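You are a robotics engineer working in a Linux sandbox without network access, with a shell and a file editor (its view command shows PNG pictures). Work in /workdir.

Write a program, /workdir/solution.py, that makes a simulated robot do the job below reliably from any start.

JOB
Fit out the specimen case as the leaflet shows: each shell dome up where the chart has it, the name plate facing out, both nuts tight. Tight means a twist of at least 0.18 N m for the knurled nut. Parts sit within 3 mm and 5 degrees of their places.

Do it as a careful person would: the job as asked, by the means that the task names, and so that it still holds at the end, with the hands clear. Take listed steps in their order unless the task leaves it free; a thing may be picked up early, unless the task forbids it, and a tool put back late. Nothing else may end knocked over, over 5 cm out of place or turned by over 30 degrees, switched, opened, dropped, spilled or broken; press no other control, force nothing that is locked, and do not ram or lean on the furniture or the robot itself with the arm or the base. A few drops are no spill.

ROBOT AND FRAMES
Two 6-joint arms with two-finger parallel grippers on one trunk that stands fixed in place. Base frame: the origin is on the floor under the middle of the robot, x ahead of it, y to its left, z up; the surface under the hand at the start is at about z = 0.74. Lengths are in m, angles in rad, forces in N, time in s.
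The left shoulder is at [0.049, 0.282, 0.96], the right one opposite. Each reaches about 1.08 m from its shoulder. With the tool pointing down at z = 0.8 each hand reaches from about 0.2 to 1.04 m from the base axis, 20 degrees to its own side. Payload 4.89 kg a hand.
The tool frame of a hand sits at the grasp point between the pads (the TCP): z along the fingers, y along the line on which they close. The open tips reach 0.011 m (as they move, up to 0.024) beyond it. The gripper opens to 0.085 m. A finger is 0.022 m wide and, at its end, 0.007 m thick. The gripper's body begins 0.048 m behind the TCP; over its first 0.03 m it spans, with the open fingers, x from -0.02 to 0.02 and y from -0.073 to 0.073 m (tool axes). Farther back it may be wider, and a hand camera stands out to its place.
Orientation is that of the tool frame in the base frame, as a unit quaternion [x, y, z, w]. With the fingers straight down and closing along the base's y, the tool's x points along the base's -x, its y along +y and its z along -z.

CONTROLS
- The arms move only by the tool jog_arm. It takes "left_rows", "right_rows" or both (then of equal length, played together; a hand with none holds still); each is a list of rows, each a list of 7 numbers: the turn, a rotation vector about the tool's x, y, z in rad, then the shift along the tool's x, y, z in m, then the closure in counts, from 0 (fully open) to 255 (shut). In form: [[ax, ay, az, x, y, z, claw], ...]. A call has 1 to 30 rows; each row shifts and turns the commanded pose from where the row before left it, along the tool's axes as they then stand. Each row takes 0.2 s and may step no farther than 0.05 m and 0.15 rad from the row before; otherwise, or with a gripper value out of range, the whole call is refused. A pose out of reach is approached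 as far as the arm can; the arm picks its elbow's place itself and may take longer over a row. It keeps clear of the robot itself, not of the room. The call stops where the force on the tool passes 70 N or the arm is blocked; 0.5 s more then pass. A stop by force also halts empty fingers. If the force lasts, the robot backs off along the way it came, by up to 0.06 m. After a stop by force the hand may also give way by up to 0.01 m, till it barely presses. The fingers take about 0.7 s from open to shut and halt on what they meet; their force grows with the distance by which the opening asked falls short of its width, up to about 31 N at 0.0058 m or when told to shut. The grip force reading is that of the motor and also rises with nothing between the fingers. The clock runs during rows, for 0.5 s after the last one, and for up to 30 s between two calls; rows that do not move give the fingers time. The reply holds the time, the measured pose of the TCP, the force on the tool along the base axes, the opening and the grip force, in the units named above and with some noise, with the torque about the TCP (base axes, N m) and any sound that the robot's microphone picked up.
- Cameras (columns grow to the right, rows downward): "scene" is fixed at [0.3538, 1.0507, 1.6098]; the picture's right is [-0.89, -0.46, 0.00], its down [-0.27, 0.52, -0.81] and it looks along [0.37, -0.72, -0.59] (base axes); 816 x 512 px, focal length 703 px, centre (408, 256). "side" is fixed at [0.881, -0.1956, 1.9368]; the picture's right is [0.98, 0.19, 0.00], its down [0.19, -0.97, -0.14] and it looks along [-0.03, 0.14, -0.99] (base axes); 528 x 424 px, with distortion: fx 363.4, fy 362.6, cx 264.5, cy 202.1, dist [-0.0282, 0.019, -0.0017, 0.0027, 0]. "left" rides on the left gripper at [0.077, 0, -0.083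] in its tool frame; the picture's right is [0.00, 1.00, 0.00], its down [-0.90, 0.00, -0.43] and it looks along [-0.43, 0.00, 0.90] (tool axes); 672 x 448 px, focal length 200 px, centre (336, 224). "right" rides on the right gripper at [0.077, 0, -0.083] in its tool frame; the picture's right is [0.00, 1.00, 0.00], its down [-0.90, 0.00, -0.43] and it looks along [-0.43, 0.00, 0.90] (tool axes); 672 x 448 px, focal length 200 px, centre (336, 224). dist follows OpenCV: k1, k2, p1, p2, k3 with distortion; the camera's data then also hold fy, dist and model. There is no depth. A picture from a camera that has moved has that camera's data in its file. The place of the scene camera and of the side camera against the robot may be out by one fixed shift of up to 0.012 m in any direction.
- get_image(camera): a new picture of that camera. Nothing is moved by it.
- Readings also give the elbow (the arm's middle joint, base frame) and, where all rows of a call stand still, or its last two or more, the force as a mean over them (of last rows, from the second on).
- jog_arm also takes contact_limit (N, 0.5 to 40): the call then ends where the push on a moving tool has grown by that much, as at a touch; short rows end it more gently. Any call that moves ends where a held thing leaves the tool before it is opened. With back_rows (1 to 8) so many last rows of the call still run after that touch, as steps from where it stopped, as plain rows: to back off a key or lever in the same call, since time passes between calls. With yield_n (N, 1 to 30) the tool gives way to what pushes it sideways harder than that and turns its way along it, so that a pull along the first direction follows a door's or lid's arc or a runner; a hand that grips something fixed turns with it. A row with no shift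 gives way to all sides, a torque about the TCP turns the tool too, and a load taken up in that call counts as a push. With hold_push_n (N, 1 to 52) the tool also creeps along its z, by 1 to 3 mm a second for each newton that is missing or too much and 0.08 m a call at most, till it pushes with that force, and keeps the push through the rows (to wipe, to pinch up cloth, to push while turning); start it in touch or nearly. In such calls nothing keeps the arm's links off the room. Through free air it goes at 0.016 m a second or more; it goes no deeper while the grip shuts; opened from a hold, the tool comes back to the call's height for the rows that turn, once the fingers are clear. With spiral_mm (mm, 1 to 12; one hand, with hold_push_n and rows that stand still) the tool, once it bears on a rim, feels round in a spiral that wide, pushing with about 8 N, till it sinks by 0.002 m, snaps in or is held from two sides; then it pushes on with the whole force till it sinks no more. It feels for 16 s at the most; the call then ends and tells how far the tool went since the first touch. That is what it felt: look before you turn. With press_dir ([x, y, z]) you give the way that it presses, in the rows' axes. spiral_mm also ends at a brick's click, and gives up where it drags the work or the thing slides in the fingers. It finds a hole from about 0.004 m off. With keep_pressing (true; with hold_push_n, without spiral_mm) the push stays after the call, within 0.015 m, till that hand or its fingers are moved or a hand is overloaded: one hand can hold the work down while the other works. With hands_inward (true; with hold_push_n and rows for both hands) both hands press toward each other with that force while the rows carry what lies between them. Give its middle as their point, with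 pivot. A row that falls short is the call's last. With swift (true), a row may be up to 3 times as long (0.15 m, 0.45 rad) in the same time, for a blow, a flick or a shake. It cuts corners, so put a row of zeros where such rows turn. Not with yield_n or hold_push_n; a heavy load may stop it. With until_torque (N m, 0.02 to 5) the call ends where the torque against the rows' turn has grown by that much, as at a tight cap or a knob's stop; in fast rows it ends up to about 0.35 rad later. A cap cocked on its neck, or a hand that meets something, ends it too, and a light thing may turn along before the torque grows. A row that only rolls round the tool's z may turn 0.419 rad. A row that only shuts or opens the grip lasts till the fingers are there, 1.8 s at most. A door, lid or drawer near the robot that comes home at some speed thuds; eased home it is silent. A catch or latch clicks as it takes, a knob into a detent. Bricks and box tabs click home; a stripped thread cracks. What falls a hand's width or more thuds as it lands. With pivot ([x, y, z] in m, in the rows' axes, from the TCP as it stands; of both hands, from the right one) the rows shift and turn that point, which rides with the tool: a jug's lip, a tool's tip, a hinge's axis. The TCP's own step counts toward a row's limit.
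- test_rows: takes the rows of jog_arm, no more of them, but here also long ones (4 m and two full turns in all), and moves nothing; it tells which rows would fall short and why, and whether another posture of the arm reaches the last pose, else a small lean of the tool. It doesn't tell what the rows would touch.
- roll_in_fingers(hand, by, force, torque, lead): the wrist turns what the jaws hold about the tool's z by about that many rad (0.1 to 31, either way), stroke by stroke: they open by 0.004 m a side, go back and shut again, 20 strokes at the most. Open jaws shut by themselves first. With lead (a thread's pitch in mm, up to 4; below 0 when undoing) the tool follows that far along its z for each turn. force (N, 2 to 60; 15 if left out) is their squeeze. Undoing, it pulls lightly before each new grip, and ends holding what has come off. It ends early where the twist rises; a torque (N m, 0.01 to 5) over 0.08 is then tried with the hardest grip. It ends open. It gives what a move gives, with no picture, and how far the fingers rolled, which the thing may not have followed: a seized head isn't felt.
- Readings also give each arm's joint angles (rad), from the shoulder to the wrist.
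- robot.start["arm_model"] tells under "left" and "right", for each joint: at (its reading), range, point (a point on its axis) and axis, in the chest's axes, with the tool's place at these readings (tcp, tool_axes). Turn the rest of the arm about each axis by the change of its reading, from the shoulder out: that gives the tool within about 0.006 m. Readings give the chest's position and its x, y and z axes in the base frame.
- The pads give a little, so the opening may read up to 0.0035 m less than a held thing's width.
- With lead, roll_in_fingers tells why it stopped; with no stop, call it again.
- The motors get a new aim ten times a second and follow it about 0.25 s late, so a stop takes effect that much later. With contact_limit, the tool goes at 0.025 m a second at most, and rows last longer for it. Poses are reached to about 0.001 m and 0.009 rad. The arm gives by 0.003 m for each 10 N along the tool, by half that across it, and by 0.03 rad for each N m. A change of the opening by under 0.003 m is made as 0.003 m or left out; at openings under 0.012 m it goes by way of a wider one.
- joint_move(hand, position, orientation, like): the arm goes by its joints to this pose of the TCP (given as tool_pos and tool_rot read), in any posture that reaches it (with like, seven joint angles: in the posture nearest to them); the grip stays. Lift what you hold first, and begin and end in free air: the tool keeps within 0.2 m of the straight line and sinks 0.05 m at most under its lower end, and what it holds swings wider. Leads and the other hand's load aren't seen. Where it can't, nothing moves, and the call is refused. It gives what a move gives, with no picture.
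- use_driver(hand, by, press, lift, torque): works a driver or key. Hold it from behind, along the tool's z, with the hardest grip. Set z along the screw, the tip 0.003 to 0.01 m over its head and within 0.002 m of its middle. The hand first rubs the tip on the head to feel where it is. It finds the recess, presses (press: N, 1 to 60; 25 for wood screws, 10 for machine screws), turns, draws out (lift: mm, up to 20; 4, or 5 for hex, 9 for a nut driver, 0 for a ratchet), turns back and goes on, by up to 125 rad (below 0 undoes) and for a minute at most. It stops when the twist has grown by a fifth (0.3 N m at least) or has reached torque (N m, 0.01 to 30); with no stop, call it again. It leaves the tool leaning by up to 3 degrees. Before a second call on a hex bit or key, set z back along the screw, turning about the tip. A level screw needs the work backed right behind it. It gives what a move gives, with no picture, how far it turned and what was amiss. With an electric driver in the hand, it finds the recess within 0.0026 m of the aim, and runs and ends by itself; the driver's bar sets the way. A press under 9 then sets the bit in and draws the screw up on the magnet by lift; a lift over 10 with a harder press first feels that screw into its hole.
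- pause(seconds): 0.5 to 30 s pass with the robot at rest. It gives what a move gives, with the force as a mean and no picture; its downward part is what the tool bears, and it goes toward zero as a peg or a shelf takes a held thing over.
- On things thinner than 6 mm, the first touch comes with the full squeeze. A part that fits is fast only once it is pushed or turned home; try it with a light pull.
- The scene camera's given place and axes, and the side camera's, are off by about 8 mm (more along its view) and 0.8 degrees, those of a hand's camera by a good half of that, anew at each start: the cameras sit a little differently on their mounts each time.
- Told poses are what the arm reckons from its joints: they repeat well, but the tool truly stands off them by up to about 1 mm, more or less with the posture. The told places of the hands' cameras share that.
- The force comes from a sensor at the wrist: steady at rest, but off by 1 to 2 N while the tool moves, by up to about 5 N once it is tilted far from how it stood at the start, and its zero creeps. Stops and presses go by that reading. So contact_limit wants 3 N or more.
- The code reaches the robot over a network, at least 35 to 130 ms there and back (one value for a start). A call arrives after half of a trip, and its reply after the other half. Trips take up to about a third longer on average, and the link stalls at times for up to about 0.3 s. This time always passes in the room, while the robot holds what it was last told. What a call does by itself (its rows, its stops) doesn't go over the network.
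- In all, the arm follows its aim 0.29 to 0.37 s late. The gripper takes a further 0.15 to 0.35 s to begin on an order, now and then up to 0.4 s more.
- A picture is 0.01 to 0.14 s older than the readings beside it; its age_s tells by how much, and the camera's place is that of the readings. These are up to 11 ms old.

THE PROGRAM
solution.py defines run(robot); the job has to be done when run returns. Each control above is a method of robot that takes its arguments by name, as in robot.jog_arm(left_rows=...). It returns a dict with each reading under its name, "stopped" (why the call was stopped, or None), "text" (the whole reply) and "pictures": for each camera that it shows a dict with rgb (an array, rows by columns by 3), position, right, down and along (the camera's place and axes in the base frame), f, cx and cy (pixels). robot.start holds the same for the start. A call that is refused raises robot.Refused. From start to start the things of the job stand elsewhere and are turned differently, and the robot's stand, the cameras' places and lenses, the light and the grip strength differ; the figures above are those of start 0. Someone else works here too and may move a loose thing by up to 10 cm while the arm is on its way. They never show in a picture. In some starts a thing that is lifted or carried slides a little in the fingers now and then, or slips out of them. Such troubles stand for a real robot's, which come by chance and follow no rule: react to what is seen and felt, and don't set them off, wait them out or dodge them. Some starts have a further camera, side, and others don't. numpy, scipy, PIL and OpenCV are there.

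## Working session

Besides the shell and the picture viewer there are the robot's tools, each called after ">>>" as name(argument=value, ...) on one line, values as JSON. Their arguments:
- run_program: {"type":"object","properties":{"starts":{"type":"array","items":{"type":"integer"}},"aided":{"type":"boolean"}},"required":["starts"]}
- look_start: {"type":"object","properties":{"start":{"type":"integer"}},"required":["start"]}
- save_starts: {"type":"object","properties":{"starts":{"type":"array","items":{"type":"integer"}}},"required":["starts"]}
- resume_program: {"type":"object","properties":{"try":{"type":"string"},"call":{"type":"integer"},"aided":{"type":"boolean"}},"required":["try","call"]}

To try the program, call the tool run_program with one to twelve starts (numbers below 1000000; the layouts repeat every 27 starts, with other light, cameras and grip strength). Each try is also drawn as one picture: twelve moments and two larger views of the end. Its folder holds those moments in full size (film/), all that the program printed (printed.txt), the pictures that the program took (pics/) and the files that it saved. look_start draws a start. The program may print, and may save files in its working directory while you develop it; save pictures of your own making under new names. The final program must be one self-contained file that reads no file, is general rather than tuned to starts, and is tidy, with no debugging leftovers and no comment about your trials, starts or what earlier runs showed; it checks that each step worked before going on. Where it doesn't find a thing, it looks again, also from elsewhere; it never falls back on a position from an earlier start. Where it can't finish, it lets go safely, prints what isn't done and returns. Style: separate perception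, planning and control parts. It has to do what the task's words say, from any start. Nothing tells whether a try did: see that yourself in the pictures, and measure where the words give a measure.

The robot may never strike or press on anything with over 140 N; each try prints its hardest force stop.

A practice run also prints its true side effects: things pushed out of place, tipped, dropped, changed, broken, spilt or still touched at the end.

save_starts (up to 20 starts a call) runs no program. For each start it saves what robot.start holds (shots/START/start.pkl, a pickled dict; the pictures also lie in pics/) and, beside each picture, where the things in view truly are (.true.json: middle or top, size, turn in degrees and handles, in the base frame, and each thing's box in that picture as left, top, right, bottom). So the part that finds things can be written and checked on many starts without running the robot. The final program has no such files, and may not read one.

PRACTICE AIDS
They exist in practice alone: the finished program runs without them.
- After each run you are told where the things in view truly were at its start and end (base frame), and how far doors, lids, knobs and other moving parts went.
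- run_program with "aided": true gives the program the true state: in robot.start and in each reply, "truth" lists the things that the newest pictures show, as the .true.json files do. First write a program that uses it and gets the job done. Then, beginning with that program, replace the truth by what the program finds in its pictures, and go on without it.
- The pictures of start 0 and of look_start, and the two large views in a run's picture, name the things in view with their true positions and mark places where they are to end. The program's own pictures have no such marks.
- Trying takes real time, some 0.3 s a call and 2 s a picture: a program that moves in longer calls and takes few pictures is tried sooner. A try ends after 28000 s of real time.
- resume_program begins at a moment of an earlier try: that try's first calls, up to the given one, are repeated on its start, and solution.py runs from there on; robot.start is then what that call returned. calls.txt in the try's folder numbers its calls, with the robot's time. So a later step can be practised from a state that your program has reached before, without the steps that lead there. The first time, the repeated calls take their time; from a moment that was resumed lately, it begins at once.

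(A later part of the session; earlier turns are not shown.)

```bash
cd /workdir/dev; wc src/*; ls /workdir /workdir/dev
```

```text
   81   238  1944 src/a_base.py
  173  1185  7571 src/b_things.py
  402  2395 19381 src/c_see.py
  120   738  5749 src/d_shells.py
   86   614  4517 src/d_tumbled.py
  325  2131 14611 src/e_plan.py
  146   689  6447 src/f_ctl.py
  698  3624 34881 src/g_job.py
   91   332  4736 src/z_debug.py
 2122 11946 99837 total
/workdir:
dev
pics
runs
shots
solution.py
start0
v

/workdir/dev:
an.py
ba.py
build.py
check.py
dr.py
e1.py
e2.py
e3.py
e4.py
e5.py
e6.py
e7.py
e8.py
ed.py
ef.py
ff.py
ff2.py
ff3.py
fl.py
g.py
lg.sh
lib0.py
m_case.py
m_lid.py
mont.py
nv.py
nv2.py
off.py
rect.py
sh0.py
sh1.py
sh2.py
sh3.py
sh4.py
sh5.py
sh6.py
shells.pkl
shells2.pkl
slips.py
src
src_026
src_027
src_028
src_031
st.py
t1.py
t10.py
t11.py
t12.py
t13.py
t2.py
t3.py
t4.py
t5.py
t6.py
t7.py
t8.py
t9.py
tr.py
true029.pkl
x1.py
x2.py
x3.py
x_drop.py
x_sdrop.py
```

```bash
cd /workdir/dev; cat src/a_base.py src/b_things.py
```

```text
"""Fits out the specimen case: dividers, shells, name plate, lid and nuts.

Parts of this file: geometry, the things of the job, perception, planning, control, the job.
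Lengths are in metres and poses are 4 x 4 matrices in the base frame unless said otherwise.
"""
from dataclasses import dataclass, field
from itertools import product

import cv2
import numpy as np
from scipy import ndimage
from scipy.optimize import linear_sum_assignment
from scipy.spatial.transform import Rotation

# ======================================================================================
# Geometry
# ======================================================================================

MM = 0.001
DEG = np.pi / 180
TABLE = 0.74
UP = np.array([0.0, 0.0, 1.0])


def turn(vector):
    return Rotation.from_rotvec(vector).as_matrix()


def turn_vector(rotation):
    return Rotation.from_matrix(rotation).as_rotvec()


def rigid(rotation=np.eye(3), position=(0, 0, 0)):
    pose = np.eye(4)
    pose[:3, :3], pose[:3, 3] = rotation, position
    return pose


def flat(x, y, yaw=0.0, z=0.0):
    """A level pose."""
    return rigid(turn(yaw * UP), (x, y, z))


def nudge(step):
    """The pose of a small step: three shifts, then three turns."""
    return rigid(turn(step[3:]), step[:3])


def inverse(pose):
    return rigid(pose[:3, :3].T, -pose[:3, :3].T @ pose[:3, 3])


def apply(pose, points):
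    return np.asarray(points) @ pose[:3, :3].T + pose[:3, 3]


def shifted(pose, shift):
    return rigid(pose[:3, :3], pose[:3, 3] + shift)


def raised(pose, height):
    return shifted(pose, height * UP)


def at_height(pose, z):
    return raised(pose, z - pose[2, 3])


def yaw_of(pose):
    return np.arctan2(pose[1, 0], pose[0, 0])


def wrap(angle, period=2 * np.pi):
    return (angle + period / 2) % period - period / 2


def distance(a, b):
    """The level distance between two poses."""
    return float(np.hypot(*(a[:2, 3] - b[:2, 3])))


# ======================================================================================
# The things of the job. Each has its frame in the middle of its underside, x along it.
# ======================================================================================


@dataclass(eq=False)
class Shape:
    """Sample points on the edges of a thing, and boxes that hide what is behind them."""
    points: np.ndarray
    tangents: np.ndarray
    boxes: np.ndarray


def line(start, end, spacing=5.0):
    start, end = np.array(start, float), np.array(end, float)
    length = np.linalg.norm(end - start)
    count = max(2, round(length / spacing))
    share = (np.arange(count)[:, None] + 0.5) / count
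    return start + share * (end - start), np.tile((end - start) / length, (count, 1))


def ring(centre, radius, count):
    angle = np.arange(count) * 2 * np.pi / count
    cos, sin = np.cos(angle), np.sin(angle)
    return np.array(centre) + radius * np.c_[cos, sin, 0 * cos], np.c_[-sin, cos, 0 * cos]


def shape_from_mm(edges, boxes=()):
    return Shape(np.vstack([e[0] for e in edges]) * MM, np.vstack([e[1] for e in edges]),
                 np.array(boxes, float).reshape(-1, 2, 3) * MM)


def case_shape():
    """The front, which bears the holder of the name plate, is at -y."""
    edges = []
    for s in (1, -1):
        edges += [line((-184, s * 79.5, 38), (184, s * 79.5, 38), 7),
                  line((s * 184, -79.5, 38), (s * 184, 79.5, 38), 6)]
        for z in (38, 8):
            edges += [line((x - 26, s * 68.5, z), (x + 26, s * 68.5, z), 8) for x in range(-130, 131, 65)]
            edges += [line((s * 160, y - 28, z), (s * 160, y + 28, z), 7) for y in (-35, 35)]
        for x in SHORT_SLOTS_MM:
            edges.append(line((x - 2, s * 73, 38), (x + 2, s * 73, 38)))
            for side in (x - 3, x + 3):
                edges += [line((side, s * 69.5, 38), (side, s * 72, 38)),
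                          line((side, s * 68.5, 35), (side, s * 68.5, 11), 8)]
        edges.append(line((s * 164.5, -2, 38), (s * 164.5, 2, 38)))
        for side in (-3, 3):
            edges += [line((s * 161, side, 38), (s * 163.5, side, 38)),
                      line((s * 160, side, 35), (s * 160, side, 11), 8)]
    walls = [((-184, 68.5, 0), (184, 79.5, 38)), ((-184, -79.5, 0), (184, -68.5, 38)),
             ((160, -79.5, 0), (184, 79.5, 38)), ((-184, -79.5, 0), (-160, 79.5, 38))]
    return shape_from_mm(edges, walls)


def lid_shape():
    edges = [ring((0, 0, 24.5), 11, 24)]
    for s in (1, -1):
        edges += [line((-181.5, s * y, 7.9), (181.5, s * y, 7.9), 8) for y in (67.5, 77.5)]
        edges += [line((x, s * 68.5, 7.9), (x, s * 76.5, 7.9), 2) for x in (-181.5, 181.5)]
        edges += [ring((s * 174, 0, 4.4), 7.8, 24), ring((s * 174, 0, 4.4), 3.5, 12)]
    rails = [((-181.5, 67.5, 0), (181.5, 77.5, 7.9)), ((-181.5, -77.5, 0), (181.5, -67.5, 7.9))]
    return shape_from_mm(edges, rails)


def strip_shape(length, thickness, height, notches=()):
    """A divider or the name plate, standing on its edge; its top face is what is looked for."""
    half, side = length / 2, thickness / 2
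    ends = [-half] + [x + d for x in notches for d in (-3, 3)] + [half]
    edges = [line((x, -side + 0.8, height), (x, side - 0.8, height), 0.6) for x in ends]
    edges += [line((x, -side + 0.8, 0), (x, side - 0.8, 0), 1.2) for x in (-half, half)]
    for start, end in zip(ends[::2], ends[1::2]):
        edges += [line((start + 1, y, height), (end - 1, y, height), 3) for y in (-side, side)]
    return shape_from_mm(edges, [((-half, -side, 0), (half, side, height))])


def nut_shape():
    return shape_from_mm([ring((0, 0, 15.5), 11.7, 32), ring((0, 0, 15.5), 3, 16)])


SHORT_SLOTS_MM = (-97.5, -32.5, 32.5, 97.5)
CASE, LID, NUT = case_shape(), lid_shape(), nut_shape()
LONG_DIVIDER = strip_shape(328, 5, 26, SHORT_SLOTS_MM)
SHORT_DIVIDER = strip_shape(145, 5, 26)
PLATE = strip_shape(60, 4, 28)

CELL_HALF = np.array([30, 33]) * MM
CASE_FLOOR, CASE_TOP, STUD_TOP = 8 * MM, 38 * MM, 54 * MM
GLASS_TOP, RACK_TOP, KNOB_MIDDLE = 4 * MM, 8 * MM, np.array([0, 0, 17 * MM])
DIVIDER_HEIGHT, PLATE_HEIGHT, NUT_HEIGHT = 26 * MM, 28 * MM, 15.5 * MM

# How the parts stand in their rack, whose x runs along the long divider. The plate's text faces its -y.
RACK_LONG = flat(0, 0, 0, 8 * MM)
RACK_SHORTS = [flat(x * MM, -106 * MM, -90 * DEG, 8 * MM) for x in (-6.5, 35.5, 77.5, 119.5)]
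RACK_PLATE = flat(-70.5 * MM, -105 * MM, -90 * DEG, 8 * MM)

# Where the parts belong, in the frame of the case.
SEAT_LONG = flat(0, 0, 0, CASE_FLOOR)
SEAT_SHORTS = [flat(x * MM, 0, 90 * DEG, CASE_FLOOR) for x in SHORT_SLOTS_MM]
SEAT_PLATE = flat(0, -82 * MM, 0, 8 * MM)
SEAT_LID = flat(0, 0, 0, CASE_TOP)
SEAT_NUTS = [flat(x * MM, 0, 0, CASE_TOP + 4.4 * MM) for x in (174, -174)]


@dataclass(frozen=True)
class Piece:
    """A small loose thing. Sizes in mm; the colour is lightness, redness and yellowness against the table.

    The skew is the angle in degrees from its length to the fingers that hold it across.
    """
    name: str
    length: float
    width: float
    height: float
    colour: tuple
    arms: int = 0
    skew: float = 0.0

    @property
    def oblong(self):
        return self.length > 1.2 * self.width

    @property
    def bulk(self):
        return solid(-self.length / 2, self.length / 2, -self.length / 2, self.length / 2, self.height)

    def outline(self, scale=1.0, count=60):
        angle = np.arange(count) * 2 * np.pi / count
        swell = 0.82 + 0.20 * np.cos(self.arms * angle) if self.arms else 1.0
        return np.c_[self.length * np.cos(angle) * swell, self.width * np.sin(angle) * swell] * scale * MM / 2


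SHELLS = {shell.name: shell for shell in (
    Piece("fan scallop", 36, 36, 12, (0.2, 0.25, -0.09)),
    Piece("young paua", 48, 34, 14, (-0.55, -1.3, -0.92), skew=-3),
    Piece("rock mussel", 50, 24, 14, (-0.82, -0.27, -0.84)),
    Piece("ribbed cockle", 33, 33, 16, (0.36, -0.05, -0.06)),
    Piece("sea urchin", 36, 36, 21, (-0.33, -0.27, 0.1)),
    Piece("spotted cowrie", 40, 27, 19, (-0.7, 0.21, 0.38)),
    Piece("turban snail", 32, 32, 24, (-1.25, -0.06, -0.02)),
    Piece("violet snail", 31, 31, 21, (-0.42, 0.27, -0.64)),
    Piece("cushion star", 42, 42, 12, (-0.38, 0.42, 0.8), arms=5),
    Piece("wedge clam", 44, 29, 14, (0.0, -0.02, 0.62)))}

NUTS = [Piece(f"{which} nut", 26, 26, 15.5, (-0.3, 0.35, 1.2)) for which in ("first", "second")]

# The chart, as seen from the front of the case: back row, then front row.
CHART = (("fan scallop", "young paua", "rock mussel", "ribbed cockle", "sea urchin"),
         ("spotted cowrie", "turban snail", "violet snail", "cushion star", "wedge clam"))


def cell_seat(name):
    """Where a shell belongs in the case. As in the leaflet, only the mussel lies along the case."""
    row = 0 if name in CHART[0] else 1
    across = SHELLS[name].oblong and name != "rock mussel"
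    return flat((CHART[row].index(name) - 2) * 65 * MM, (35.5 - 71 * row) * MM, 90 * DEG * across, CASE_FLOOR)


def nearest_cell(pose):
    """The middle of the cell in which a pose lies; both are in the frame of the case."""
    return rigid(position=min(map(cell_seat, SHELLS), key=lambda seat: distance(seat, pose))[:3, 3])


def solid(x0, x1, y0, y1, height):
    """A plain block, in mm: the room that a thing takes up."""
    return Shape(np.zeros((0, 3)), np.zeros((0, 3)), np.array([[(x0, y0, 0), (x1, y1, height)]]) * MM)


CASE_BULK = solid(-184, 184, -86, 86, 38)
LID_BULK = solid(-182, 182, -78, 78, 25)
RACK_BULK = solid(-100, 150, -180, 25, 12)
```

```bash
cd /workdir/dev; cat src/c_see.py src/d_shells.py
```

```text
# ======================================================================================
# Perception
# ======================================================================================

CAMERA_AXES = np.array([[0, 1, 0], [-0.9026, 0, -0.4304], [-0.4304, 0, 0.9026]]).T
CAMERA_MOUNT = rigid(Rotation.from_matrix(CAMERA_AXES).as_matrix(), (0.0769, 0, -0.0832))

FINGER_HALF_WIDTH = 11 * MM

# Standard deviations that tell a fit what may change: three shifts, then three turns.
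ON_TABLE = np.array([0.02, 0.02, 0, 0, 0, 0.1])
MOUNT_ERROR = np.array([0.005, 0.005, 0.005, 0.012, 0.012, 0.012])


def tip_reach(gap):
    """How far the fingertips stand beyond the TCP at an opening."""
    return np.interp(gap / MM, (0, 18, 28, 45, 65, 85), (23.7, 24.1, 23.3, 21.7, 17.4, 10.5)) * MM


class Camera:
    """A hand camera: its pose in the tool frame, which calibration corrects."""

    def __init__(self):
        self.mount = CAMERA_MOUNT.copy()


class View:
    """One picture of a hand camera, with the pose of the tool that took it."""

    def __init__(self, picture, camera, tcp, gap):
        axes = Rotation.from_matrix(np.array([picture[k] for k in ("right", "down", "along")]).T)
        self.tool = rigid(axes.as_matrix() @ CAMERA_MOUNT[:3, :3].T, tcp)
        self.camera = camera
        self.rgb = np.asarray(picture["rgb"], np.float32)
        self.focal, self.centre = picture["f"], np.array([picture["cx"], picture["cy"]])
        self.clear = self._clear_of_gripper(gap)

    @property
    def pose(self):
        return self.tool @ self.camera.mount

    def project(self, points, pose=None):
        local = apply(inverse(self.pose if pose is None else pose), points)
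        return local[..., :2] / np.maximum(local[..., 2:], 1e-3) * self.focal + self.centre

    def sees(self, pixels):
        size = np.array(self.clear.shape[::-1]) - 1
        column, row = np.moveaxis(np.clip(np.round(pixels), 0, size).astype(int), -1, 0)
        return self.clear[row, column]

    def sample(self, pixels, image=None):
        pixels = np.clip(pixels, -9, 9999).astype(np.float32)
        return cv2.remap(self.rgb if image is None else image, pixels[..., 0], pixels[..., 1],
                         cv2.INTER_CUBIC, borderMode=cv2.BORDER_REPLICATE)

    def _clear_of_gripper(self, gap):
        """The pixels that show the room: the gripper is what is black and joins the lower border."""
        dark = cv2.blur(self.rgb.max(axis=2), (3, 3)) < 48
        tip_row = self.project((FINGER_HALF_WIDTH, 0, tip_reach(gap)), self.camera.mount)[1]
        dark[:int(tip_row)] = False
        labels, _ = ndimage.label(ndimage.binary_opening(dark, np.ones((3, 3))))
        hidden = np.isin(labels, labels[-3][labels[-3] > 0]).astype(np.uint8)
        for side in (1, -1):
            corners = [(x, side * (gap / 2 + y), tip_reach(gap) - z)
                       for x in (-0.0115, 0.0115) for y in (-0.001, 0.009) for z in (0, 0.045)]
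            outline = cv2.convexHull(self.project(corners, self.camera.mount).astype(np.int32))
            cv2.fillConvexPoly(hidden, outline, 1)
        clear = cv2.dilate(hidden, np.ones((9, 9))) == 0
        clear[:4], clear[-4:], clear[:, :4], clear[:, -4:] = False, False, False, False
        return clear

    def table_colour(self):
        """The commonest colour on the table, as logarithms."""
        grid = Grid((0.62, -0.62), (1.02, 0.62), 8 * MM)
        pixels = self.project(grid.points(TABLE))
        colours = np.log(np.maximum(self.sample(pixels)[self.sees(pixels)], 0) + 8)
        colour = np.median(colours, axis=0)
        for _ in range(3):
            tint = colours - colour
            off = np.ptp(tint, axis=1) + 0.3 * abs(tint.mean(axis=1))
            colour = np.median(colours[off <= np.quantile(off, 0.4)], axis=0)
        return colour


class Grid:
    """A level raster: rows run along y and columns along x."""

    def __init__(self, low, high, step):
        self.low, self.step = np.array(low, float), step
        self.xs, self.ys = (np.arange(a, b, step) for a, b in zip(low, high))

    @classmethod
    def around(cls, pose, half, step):
        return cls(pose[:2, 3] - half, pose[:2, 3] + half + step / 2, step)

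    def points(self, z):
        x, y = np.meshgrid(self.xs, self.ys)
        return np.dstack([x, y, np.full_like(x, z)])

    def place(self, row, column):
        return self.low + self.step * np.array([column, row])


def top_down(view, grid, z):
    """The picture laid on a level plane: colours as logarithms against the table's, and where it is valid."""
    pixels = view.project(grid.points(z))
    colours = np.log(np.maximum(view.sample(pixels), 0) + 8) - view.table_colour()
    return colours.astype(np.float32), view.sees(pixels)


def redness(colours):
    return colours[..., 0] - colours[..., 1]


def yellowness(colours):
    return (colours[..., 0] + colours[..., 1]) / 2 - colours[..., 2]


def edge_field(colours, valid):
    """Edges as complex numbers: twice their direction as the angle, and a strength that saturates."""
    smooth = cv2.GaussianBlur(colours, (0, 0), 0.7)
    slope = cv2.Sobel(smooth, -1, 1, 0) + 1j * cv2.Sobel(smooth, -1, 0, 1)
    doubled = -(slope ** 2).sum(axis=2)
    return doubled / (abs(doubled) + 0.25) * ndimage.binary_erosion(valid, iterations=2)


# ---- Finding things roughly: a pattern of edges and colour is slid over the top-down picture.


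@dataclass
class Pattern:
    height: float
    edges: list
    tint: object
    tinted: list
    plain: list
    tint_weight: float = 0.5


def box_points(x0, x1, y0, y1):
    x, y = np.meshgrid(np.arange(x0, x1 + 0.1, 2.0), np.arange(y0, y1 + 0.1, 2.0))
    return np.c_[x.ravel(), y.ravel()] * MM


def top_edges(shape, pose, height):
    points = apply(pose, shape.points)
    on_top = (abs(points[:, 2] - height) < 4 * MM) & (abs(shape.tangents[:, 2]) < 0.5)
    return np.c_[points[on_top, :2], (shape.tangents @ pose[:3, :3].T)[on_top, :2]]


CASE_PATTERN = Pattern(
    CASE_TOP, [top_edges(CASE, np.eye(4), CASE_TOP)], redness,
    [box_points(-182, 182, y, y + 8) for y in (-78, 70)] + [box_points(x, x + 20, -70, 70) for x in (-182, 162)],
    [box_points(-120, 120, -30, 30)])
LID_PATTERN = Pattern(
    8 * MM, [top_edges(LID, np.eye(4), 8 * MM)], redness,
    [box_points(-180, 180, y, y + 6) for y in (-75.5, 69.5)],
    [box_points(-180, 180, y, y + 4) for y in (-88, -61, 57, 84)]
    + [box_points(x, x + 20, y, y + 6) for x in (-206, 186) for y in (-75.5, 69.5)])
RACK_PATTERN = Pattern(
    34 * MM, [top_edges(LONG_DIVIDER, RACK_LONG, 34 * MM)]
    + [top_edges(SHORT_DIVIDER, pose, 34 * MM) for pose in RACK_SHORTS], yellowness,
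    [box_points(-160, 160, -2, 2), box_points(-70, 110, -150, -20)],
    [box_points(-170, -130, -170, -50), box_points(-100, 130, -240, -205)])


def stamp(points, weights, yaw, step):
    """Weighted points, turned by the yaw, as a kernel."""
    cells = points @ turn(yaw * UP)[:2, :2].T / step
    half = int(abs(cells).max()) + 3
    kernel = np.zeros((2 * half + 1, 2 * half + 1), np.float32)
    column, row = (np.round(cells).astype(int) + half).T
    np.add.at(kernel, (row, column), weights)
    return cv2.GaussianBlur(kernel, (0, 0), 0.8)


def slide_pattern(pattern, views, grid, yaws, blank=(), ground=TABLE):
    """The pose in which the pattern matches best, and how well (about 1 for a clear match)."""
    edges, tint, count = 0, 0, 1e-6
    for view in views:
        colours, valid = top_down(view, grid, ground + pattern.height)
        points = grid.points(ground + pattern.height).reshape(-1, 3)
        valid &= ~hidden_behind(points, view.pose[:3, 3], blank, -3 * MM).reshape(valid.shape)
        edges = edges + edge_field(colours, valid)
        tint = tint + np.clip(pattern.tint(colours) / 0.3, 0, 1) * valid
        count = count + valid
    layers = [(layer / count).astype(np.float32) for layer in (edges.real, edges.imag, tint)]
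    outline, tinted, plain = (np.vstack(part) for part in (pattern.edges, pattern.tinted, pattern.plain))
    patches = np.vstack([tinted, plain])
    signs = np.r_[np.full(len(tinted), 1 / len(tinted)), np.full(len(plain), -1 / len(plain))]
    best = (-np.inf, None)
    for yaw in yaws:
        doubled = 2 * (np.arctan2(outline[:, 3], outline[:, 2]) + yaw)
        kernels = [stamp(outline[:, :2], part(doubled) / len(outline), yaw, grid.step) for part in (np.cos, np.sin)]
        kernels.append(stamp(patches, pattern.tint_weight * signs, yaw, grid.step))
        score = sum(cv2.filter2D(layer, -1, kernel, borderType=cv2.BORDER_CONSTANT)
                    for layer, kernel in zip(layers, kernels))
        cell = np.unravel_index(score.argmax(), score.shape)
        if score[cell] > best[0]:
            best = (float(score[cell]), flat(*grid.place(*cell), yaw, ground))
    return best[1], best[0]


def find_pattern(pattern, views, yaw, blank=()):
    """Searches the whole table for a thing that is turned by about that yaw."""
    table = Grid((0.5, -0.8), (1.15, 0.6), 4 * MM)
    pose, _ = slide_pattern(pattern, views, table, yaw + np.arange(-36, 37, 2) * DEG, blank)
    near = Grid.around(pose, 0.27, 1.5 * MM)
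    return slide_pattern(pattern, views, near, yaw_of(pose) + np.arange(-2, 2.1, 0.5) * DEG, blank)


# ---- Finding things exactly: their edges are fitted to the edges in the pictures.


@dataclass(eq=False)
class Body:
    """A shape at a pose; `freedom` holds how far a fit may move it, in its own frame."""
    shape: Shape
    pose: np.ndarray
    freedom: np.ndarray = field(default_factory=lambda: np.zeros(6))
    support: float = 0.0
    seen: int = 0


def hidden_behind(points, eye, bodies, inset=0.4 * MM):
    hidden = np.zeros(len(points), bool)
    for body in bodies:
        local = apply(inverse(body.pose), points)
        ray = apply(inverse(body.pose), eye) - local + 1e-12
        for low, high in body.shape.boxes:
            first, second = (low + inset - local) / ray, (high - inset - local) / ray
            enter, leave = np.minimum(first, second).max(axis=1), np.maximum(first, second).min(axis=1)
            hidden |= (enter < leave) & (leave > 0) & (enter < 1)
    return hidden


def measure_edges(view, body, bodies, reach):
    """For each visible edge point: its index, the edge found across it, the normal and a weight."""
    points = apply(body.pose, body.shape.points)
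    pixels = view.project(points)
    along = view.project(points + body.shape.tangents @ body.pose[:3, :3].T * 1e-4) - pixels
    along /= np.linalg.norm(along, axis=1, keepdims=True) + 1e-12
    index = np.flatnonzero(view.sees(pixels) & ~hidden_behind(points, view.pose[:3, 3], bodies))
    if not len(index):
        return index, np.zeros((0, 2)), np.zeros((0, 2)), np.zeros(0)
    pixels, along = pixels[index], along[index]
    normal = np.c_[-along[:, 1], along[:, 0]]
    offsets = np.arange(-reach - 1, reach + 1.01, 0.25)
    profile = sum(view.sample(pixels[:, None] + offsets[:, None] * normal[:, None] + k * along[:, None])
                  for k in (-1, 0, 1)) / 3
    change = profile[:, 6:] - profile[:, :-6]
    strength, offsets = np.linalg.norm(change, axis=2), offsets[4:-4]
    before, middle, after = strength[:, :-2], strength[:, 1:-1], strength[:, 2:]
    merit = np.sqrt(middle) * (middle >= before) * (middle > after) * np.exp(-0.5 * (offsets / reach) ** 2)
    pick = (np.arange(len(index)), merit.argmax(axis=1))
    before, middle, after = before[pick], middle[pick], after[pick]
    offset = offsets[pick[1]] + 0.125 * (before - after) / np.minimum(before - 2 * middle + after, -1e-6)
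    weight = np.clip(middle / 50, 0, 1) * (middle > 8) * (merit[pick] > 0)
    brighter = np.where(change[:, 1:-1][pick].sum(axis=1) > 0, 1, -1)
    return index, pixels + np.clip(offset, -reach, reach)[:, None] * normal, normal * brighter[:, None], weight


def solve_robustly(misfit, weights, size, scale):
    """Gauss-Newton with a Cauchy loss; the unknowns are scaled so that each has a prior of 0 +- 1."""
    unknowns = np.zeros(size)
    for _ in range(2):
        errors = misfit(unknowns)
        slopes = np.column_stack([(misfit(unknowns + 1e-3 * unit) - errors) / 1e-3 for unit in np.eye(size)])
        step = np.zeros(size)
        for _ in range(8):
            trust = weights / (1 + ((errors + slopes @ step) / scale) ** 2) / 0.5 ** 2
            step = -np.linalg.solve(slopes.T * trust @ slopes + np.eye(size), slopes.T * trust @ errors + unknowns)
        unknowns = unknowns + step
    return unknowns


def fit(bodies, views, reaches=(4, 2.5, 1.5, 1.5), remount=False):
    """Moves the free bodies (and, with remount, the views' camera) until their edges match the pictures."""
    free = [body for body in bodies if body.freedom.any()]
    scales = np.concatenate([body.freedom for body in free] + [MOUNT_ERROR * remount, [0.2]])
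    used = np.flatnonzero(scales)

    def unpack(unknowns):
        steps = np.zeros(len(scales))
        steps[used] = unknowns * scales[used]
        poses = [body.pose @ nudge(steps[6 * k:6 * k + 6]) for k, body in enumerate(free)]
        return poses, nudge(steps[-7:-1]), steps[-1]

    for reach in reaches:
        found = [(k, view, *measure_edges(view, body, bodies, reach)) for k, body in enumerate(free) for view in views]

        def misfits(unknowns):
            poses, correction, bloom = unpack(unknowns)
            return [((view.project(apply(poses[k], free[k].shape.points[index]), view.pose @ correction) - edge)
                     * normal).sum(axis=1) + bloom for k, view, index, edge, normal, _ in found]

        weights = np.concatenate([entry[-1] for entry in found])
        unknowns = solve_robustly(lambda u: np.concatenate(misfits(u)), weights, len(used), reach / 4)
        errors = misfits(unknowns)
        poses, correction, _ = unpack(unknowns)
        for k, body in enumerate(free):
            matched = np.concatenate([(abs(error) < 0.7) & (entry[-1] > 0)
                                      for error, entry in zip(errors, found) if entry[0] == k])
            body.pose, body.seen, body.support = poses[k], len(matched), matched.sum() / max(len(matched), 1)
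        if remount:
            views[0].camera.mount = views[0].camera.mount @ correction


def stepped(poses, steps, centre=np.zeros(3)):
    """Poses after steps (three shifts, three turns), each made about that centre in the pose's own frame."""
    moves = np.tile(np.eye(4), (len(steps), 1, 1))
    moves[:, :3, :3] = Rotation.from_rotvec(steps[:, 3:]).as_matrix()
    moves[:, :3, 3] = centre + steps[:, :3] - moves[:, :3, :3] @ centre
    return poses @ moves


def edge_merits(shape, poses, view, edges, blur, power):
    """For each pose, how well the shape follows edges that are given as their directions to that power."""
    edges = cv2.GaussianBlur(np.dstack([edges.real, edges.imag]).astype(np.float32), (0, 0), blur)
    points, tangents, merits = shape.points.T.astype(np.float32), shape.tangents.T.astype(np.float32), []
    for local in np.array_split((inverse(view.pose) @ poses).astype(np.float32), len(poses) // 5000 + 1):
        x, y, z = np.moveaxis(local[:, :3, :3] @ points + local[:, :3, 3:], 1, 0)
        dx, dy, dz = np.moveaxis(local[:, :3, :3] @ tangents, 1, 0)
        found = view.sample(np.dstack([x / z, y / z]) * view.focal + view.centre, edges)
        along = dx * z - x * dz + 1j * (dy * z - y * dz)
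        merits.append(((found[..., 0] - 1j * found[..., 1]) * (along / (abs(along) + 1e-9)) ** power).real.mean(axis=1))
    return np.concatenate(merits)


def hunt(body, view, steps, centre):
    """Fits a body that may have slid: the likeliest of the steps, about that centre in its own frame, are tried."""
    poses, trials = stepped(body.pose, steps, centre), [Body(body.shape, body.pose, body.freedom)]
    merit = edge_merits(body.shape, poses, view, edge_field(np.log(view.rgb + 8), view.clear), 1.2, 2)
    pixels = view.project(body.shape.points @ poses[:, :3, :3].transpose(0, 2, 1) + poses[:, None, :3, 3])
    for _ in range(8):
        best = merit.argmax()
        trials.append(Body(body.shape, poses[best], body.freedom))
        merit[np.median(abs(pixels - pixels[best]).sum(axis=2), axis=1) < 2] = -np.inf
    for trial in trials:
        fit([trial], [view], (4, 2.5, 1.5, 1.5))
    best = max(trials, key=lambda trial: trial.support)
    body.pose, body.support, body.seen = best.pose, best.support, best.seen


def steps_within(spans, counts):
    """All steps on a raster: three shifts and three turns, each to either side by its span."""
    axes = [np.linspace(-span, span, count) if count > 1 else [0] for span, count in zip(spans, counts)]
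    return np.stack(np.meshgrid(*axes), axis=-1).reshape(-1, 6)


def end_shift(view, strip, start, limit):
    """How far along its length a strip lies from its pose, by where its top face, lit or shaded, should start."""
    top, step = strip.shape.boxes[0, 1, 2], 0.1 * MM
    along = np.arange(-limit - 30 * step, limit + 60 * step, step)
    points = np.stack([np.c_[start + along, np.full((len(along), 2), (y, top))] for y in (-MM, 0, MM)])
    colours = view.sample(view.project(apply(strip.pose, points))).mean(axis=0)
    for k in range(len(along) - 60, 30, -1):
        face, near = colours[k + 25:k + 55].mean(axis=0), colours[k - 10:k + 25]
        shade = np.clip(near @ face / (face @ face), 0.8, 1.1)
        foreign = np.linalg.norm(near - shade[:, None] * face, axis=1)
        if foreign[10] > 0.08 * np.linalg.norm(face):
            return along[k - 10 + np.flatnonzero(foreign > foreign.max() / 2)[-1]]
    return None


def case_in_one_view(view, rough):
    """The case as a camera that is not calibrated shows it, or None."""
    near, yaws = Grid.around(rough, 0.25, 2 * MM), yaw_of(rough) + np.arange(-3, 3.1, 1) * DEG
    best = None
    for lift in (0, -5, 5, -10, 10):
        pose, _ = slide_pattern(CASE_PATTERN, [view], near, yaws, ground=TABLE + lift * MM)
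        case = Body(CASE, pose, np.array([0.01, 0.01, 0.005, 0.015, 0.015, 0.03]))
        fit([case], [view], (5, 4, 3, 2, 1.5))
        if distance(case.pose, rough) < 0.05 and case.support > (best.support if best else 0.78):
            best = case
        if best and best.support > 0.85:
            break
    return best


def calibrate(views, rough):
    """Corrects the views' camera against the case, whose rough pose is given. Returns the fitted case."""
    camera, case, targets = views[0].camera, Body(CASE, rough, ON_TABLE), {}

    def misfit(unknowns):
        pose, mount = rough @ nudge(unknowns[:6] * ON_TABLE), CAMERA_MOUNT @ nudge(unknowns[6:] * MOUNT_ERROR)
        return np.concatenate([(view.project(apply(pose, points), view.tool @ mount) - pixels).ravel()
                               for view, (points, pixels) in targets.items()])

    for view in views + views:
        alone = view not in targets and case_in_one_view(view, case.pose)
        if alone:
            pixels = view.project(apply(alone.pose, CASE.points))
            targets[view] = CASE.points[view.sees(pixels)], pixels[view.sees(pixels)]
            unknowns = solve_robustly(misfit, 0.01, 12, 3.0)
            case.pose = rough @ nudge(unknowns[:6] * ON_TABLE)
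            camera.mount = CAMERA_MOUNT @ nudge(unknowns[6:] * MOUNT_ERROR)
    if targets:
        fit([case], views, (3, 2, 1.5, 1.5), remount=True)
    return case


# ---- Shells and nuts.


def appearance(colours):
    return np.stack([colours.mean(axis=-1), redness(colours), yellowness(colours)], axis=-1)


def disc(inner, outer, step):
    half = int(outer / step)
    radius = np.hypot(*np.mgrid[-half:half + 1, -half:half + 1]) * step
    kernel = ((radius >= inner) & (radius <= outer)).astype(np.float32)
    return kernel / kernel.sum()


def mean_over(image, kernel):
    return cv2.filter2D(image.astype(np.float32), -1, kernel, borderType=cv2.BORDER_CONSTANT)


def colour_match(looks, shell):
    """Near 1 where the colour is the shell's, allowing for shade and for paler or deeper tints."""
    colour = np.array(shell.colour)
    spread = np.array([0.16, 0.04, 0.04]) + np.array([0.2, 0.2, 0.2]) * abs(colour) + 0.08 * np.hypot(*colour[1:])
    return np.exp(-0.25 * (((looks - colour) / spread) ** 2).sum(axis=-1))


def bare_table(looks):
    return (abs(looks[..., 0] + 0.1) < 0.35) & (abs(looks[..., 1]) < 0.06) & (abs(looks[..., 2] - 0.02) < 0.09)


def find_shells(views, shells, blank):
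    """Rough places of those of the shells that lie on the table."""
    grid = Grid((0.56, -0.7), (1.12, 0.7), 2 * MM)
    core, halo = disc(0, 10 * MM, grid.step), disc(28 * MM, 35 * MM, grid.step)
    points = grid.points(TABLE + 8 * MM)
    scores, count = np.zeros((len(shells), *points.shape[:2])), 0.4
    for view in views:
        colours, valid = top_down(view, grid, TABLE + 8 * MM)
        valid &= ~hidden_behind(points.reshape(-1, 3), view.pose[:3, 3], blank, -3 * MM).reshape(valid.shape)
        looks = appearance(np.log(mean_over(np.exp(colours), core).clip(1e-3)))
        alone = mean_over(bare_table(appearance(cv2.blur(colours, (3, 3)))) & valid, halo)
        alone /= np.maximum(mean_over(valid, halo), 0.4)
        weight = (mean_over(valid, core) > 0.95) * np.minimum(1, 0.3 / np.linalg.norm(points - view.pose[:3, 3], axis=2))
        scores += [weight * alone * ndimage.maximum_filter(colour_match(looks, shell), 3) for shell in shells]
        count = count + weight
    scores = ndimage.gaussian_filter(scores / count, (0, 2, 2))
    best = scores.max(axis=0)
    cells = np.argwhere((best == ndimage.maximum_filter(best, 25)) & (best > 0.08))
    table = ndimage.maximum_filter(scores, (1, 7, 7))[:, cells[:, 0], cells[:, 1]]
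    return {shells[k]: flat(*grid.place(*cells[j]), 0, TABLE)
            for k, j in zip(*linear_sum_assignment(-table)) if table[k, j] > 0.08}


def shell_pattern(shell, scale=0.96, tint_weight=0.5):
    colour = np.array(shell.colour) * (0.5, 1, 1)

    def tint(colours):
        looks = appearance(cv2.GaussianBlur(colours, (0, 0), 1.0)) * (0.5, 1, 1)
        along = looks @ colour / (colour @ colour)
        across = np.linalg.norm(looks - along[..., None] * colour, axis=-1) / np.linalg.norm(colour)
        return 0.5 * (along - 0.7 * across)

    outline = shell.outline(scale, 150)
    tangents = np.roll(outline, -1, axis=0) - np.roll(outline, 1, axis=0)
    return Pattern(0.3 * shell.height * MM, [np.c_[outline, tangents]], tint,
                   [shell.outline(share, 120) for share in (0.6, 0.7, 0.8, 0.9)],
                   [shell.outline(share, 120) for share in (1.04, 1.12, 1.2)], tint_weight)


def locate_piece(view, piece, rough, radius, blank):
    """The pose of a piece that lies within that radius of the rough one, and the score of the match.

    The colour tells which piece it is; the rim alone tells exactly where, since shade misleads the colour.
    """
    def slide(pattern, grid, yaws):
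        return slide_pattern(pattern, [view], grid, yaws, blank * (grid is wide), rough[2, 3])

    wide = Grid.around(rough, radius + 32 * MM, 1.2 * MM)
    if piece in NUTS:
        return slide(NUT_PATTERN, Grid.around(slide(NUT_PATTERN, wide, [0])[0], 36 * MM, 0.5 * MM), [0])
    yaws = np.arange(0, 360 / piece.arms if piece.arms else 180 if piece.oblong else 1, 6) * DEG
    pose, score = slide(shell_pattern(piece), wide, yaws)
    near = Grid.around(pose, piece.length * MM / 2 + 6 * MM, 0.4 * MM)
    if len(yaws) > 1:
        yaws = yaw_of(slide(shell_pattern(piece, 0.95, 0), near, yaws)[0]) + np.arange(-4, 4.1) * DEG
    rims = [slide(shell_pattern(piece, scale, 0), near, yaws) for scale in (0.92, 0.95, 0.98)]
    return max(rims, key=lambda rim: rim[1])[0], score


NUT_PATTERN = Pattern(
    NUT_HEIGHT, [top_edges(NUT, np.eye(4), NUT_HEIGHT)], yellowness,
    [ring((0, 0, 0), radius * MM, 40)[0][:, :2] for radius in (6, 8, 10, 12)],
    [ring((0, 0, 0), radius * MM, 60)[0][:, :2] for radius in (22, 26)])


def find_nuts(views, blank):
    """Rough places of what looks like a nut on the table, the likeliest first."""
    grid, blank, places = Grid((0.58, -0.85), (1.08, 0.45), 1.5 * MM), list(blank), []
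    for _ in range(4):
        pose, score = slide_pattern(NUT_PATTERN, views, grid, [0], blank)
        if score < 0.5:
            break
        places.append(pose)
        blank.append(Body(NUTS[0].bulk, pose))
    return places


def holder_shows(views, case_pose):
    """Whether the foot of the brass holder lies before the wall at -y of that pose."""
    holder = np.array([(x, -84, 3) for x in range(-24, 25, 2)]) * MM
    beside = np.array([(s * x, -84, 3) for x in range(50, 76, 2) for s in (1, -1)]) * MM
    votes = []
    for view in views:
        eye = apply(inverse(case_pose), view.pose[:3, 3])
        pixels = [view.project(apply(case_pose, points)) for points in (holder, beside)]
        if eye[1] < -0.085 and min(view.sees(p).mean() for p in pixels) > 0.9:
            tints = [np.median(yellowness(np.log(np.maximum(view.sample(p[None]), 0) + 8))) for p in pixels]
            votes.append(tints[0] - tints[1])
    return bool(votes) and np.median(votes) > 0.25
```

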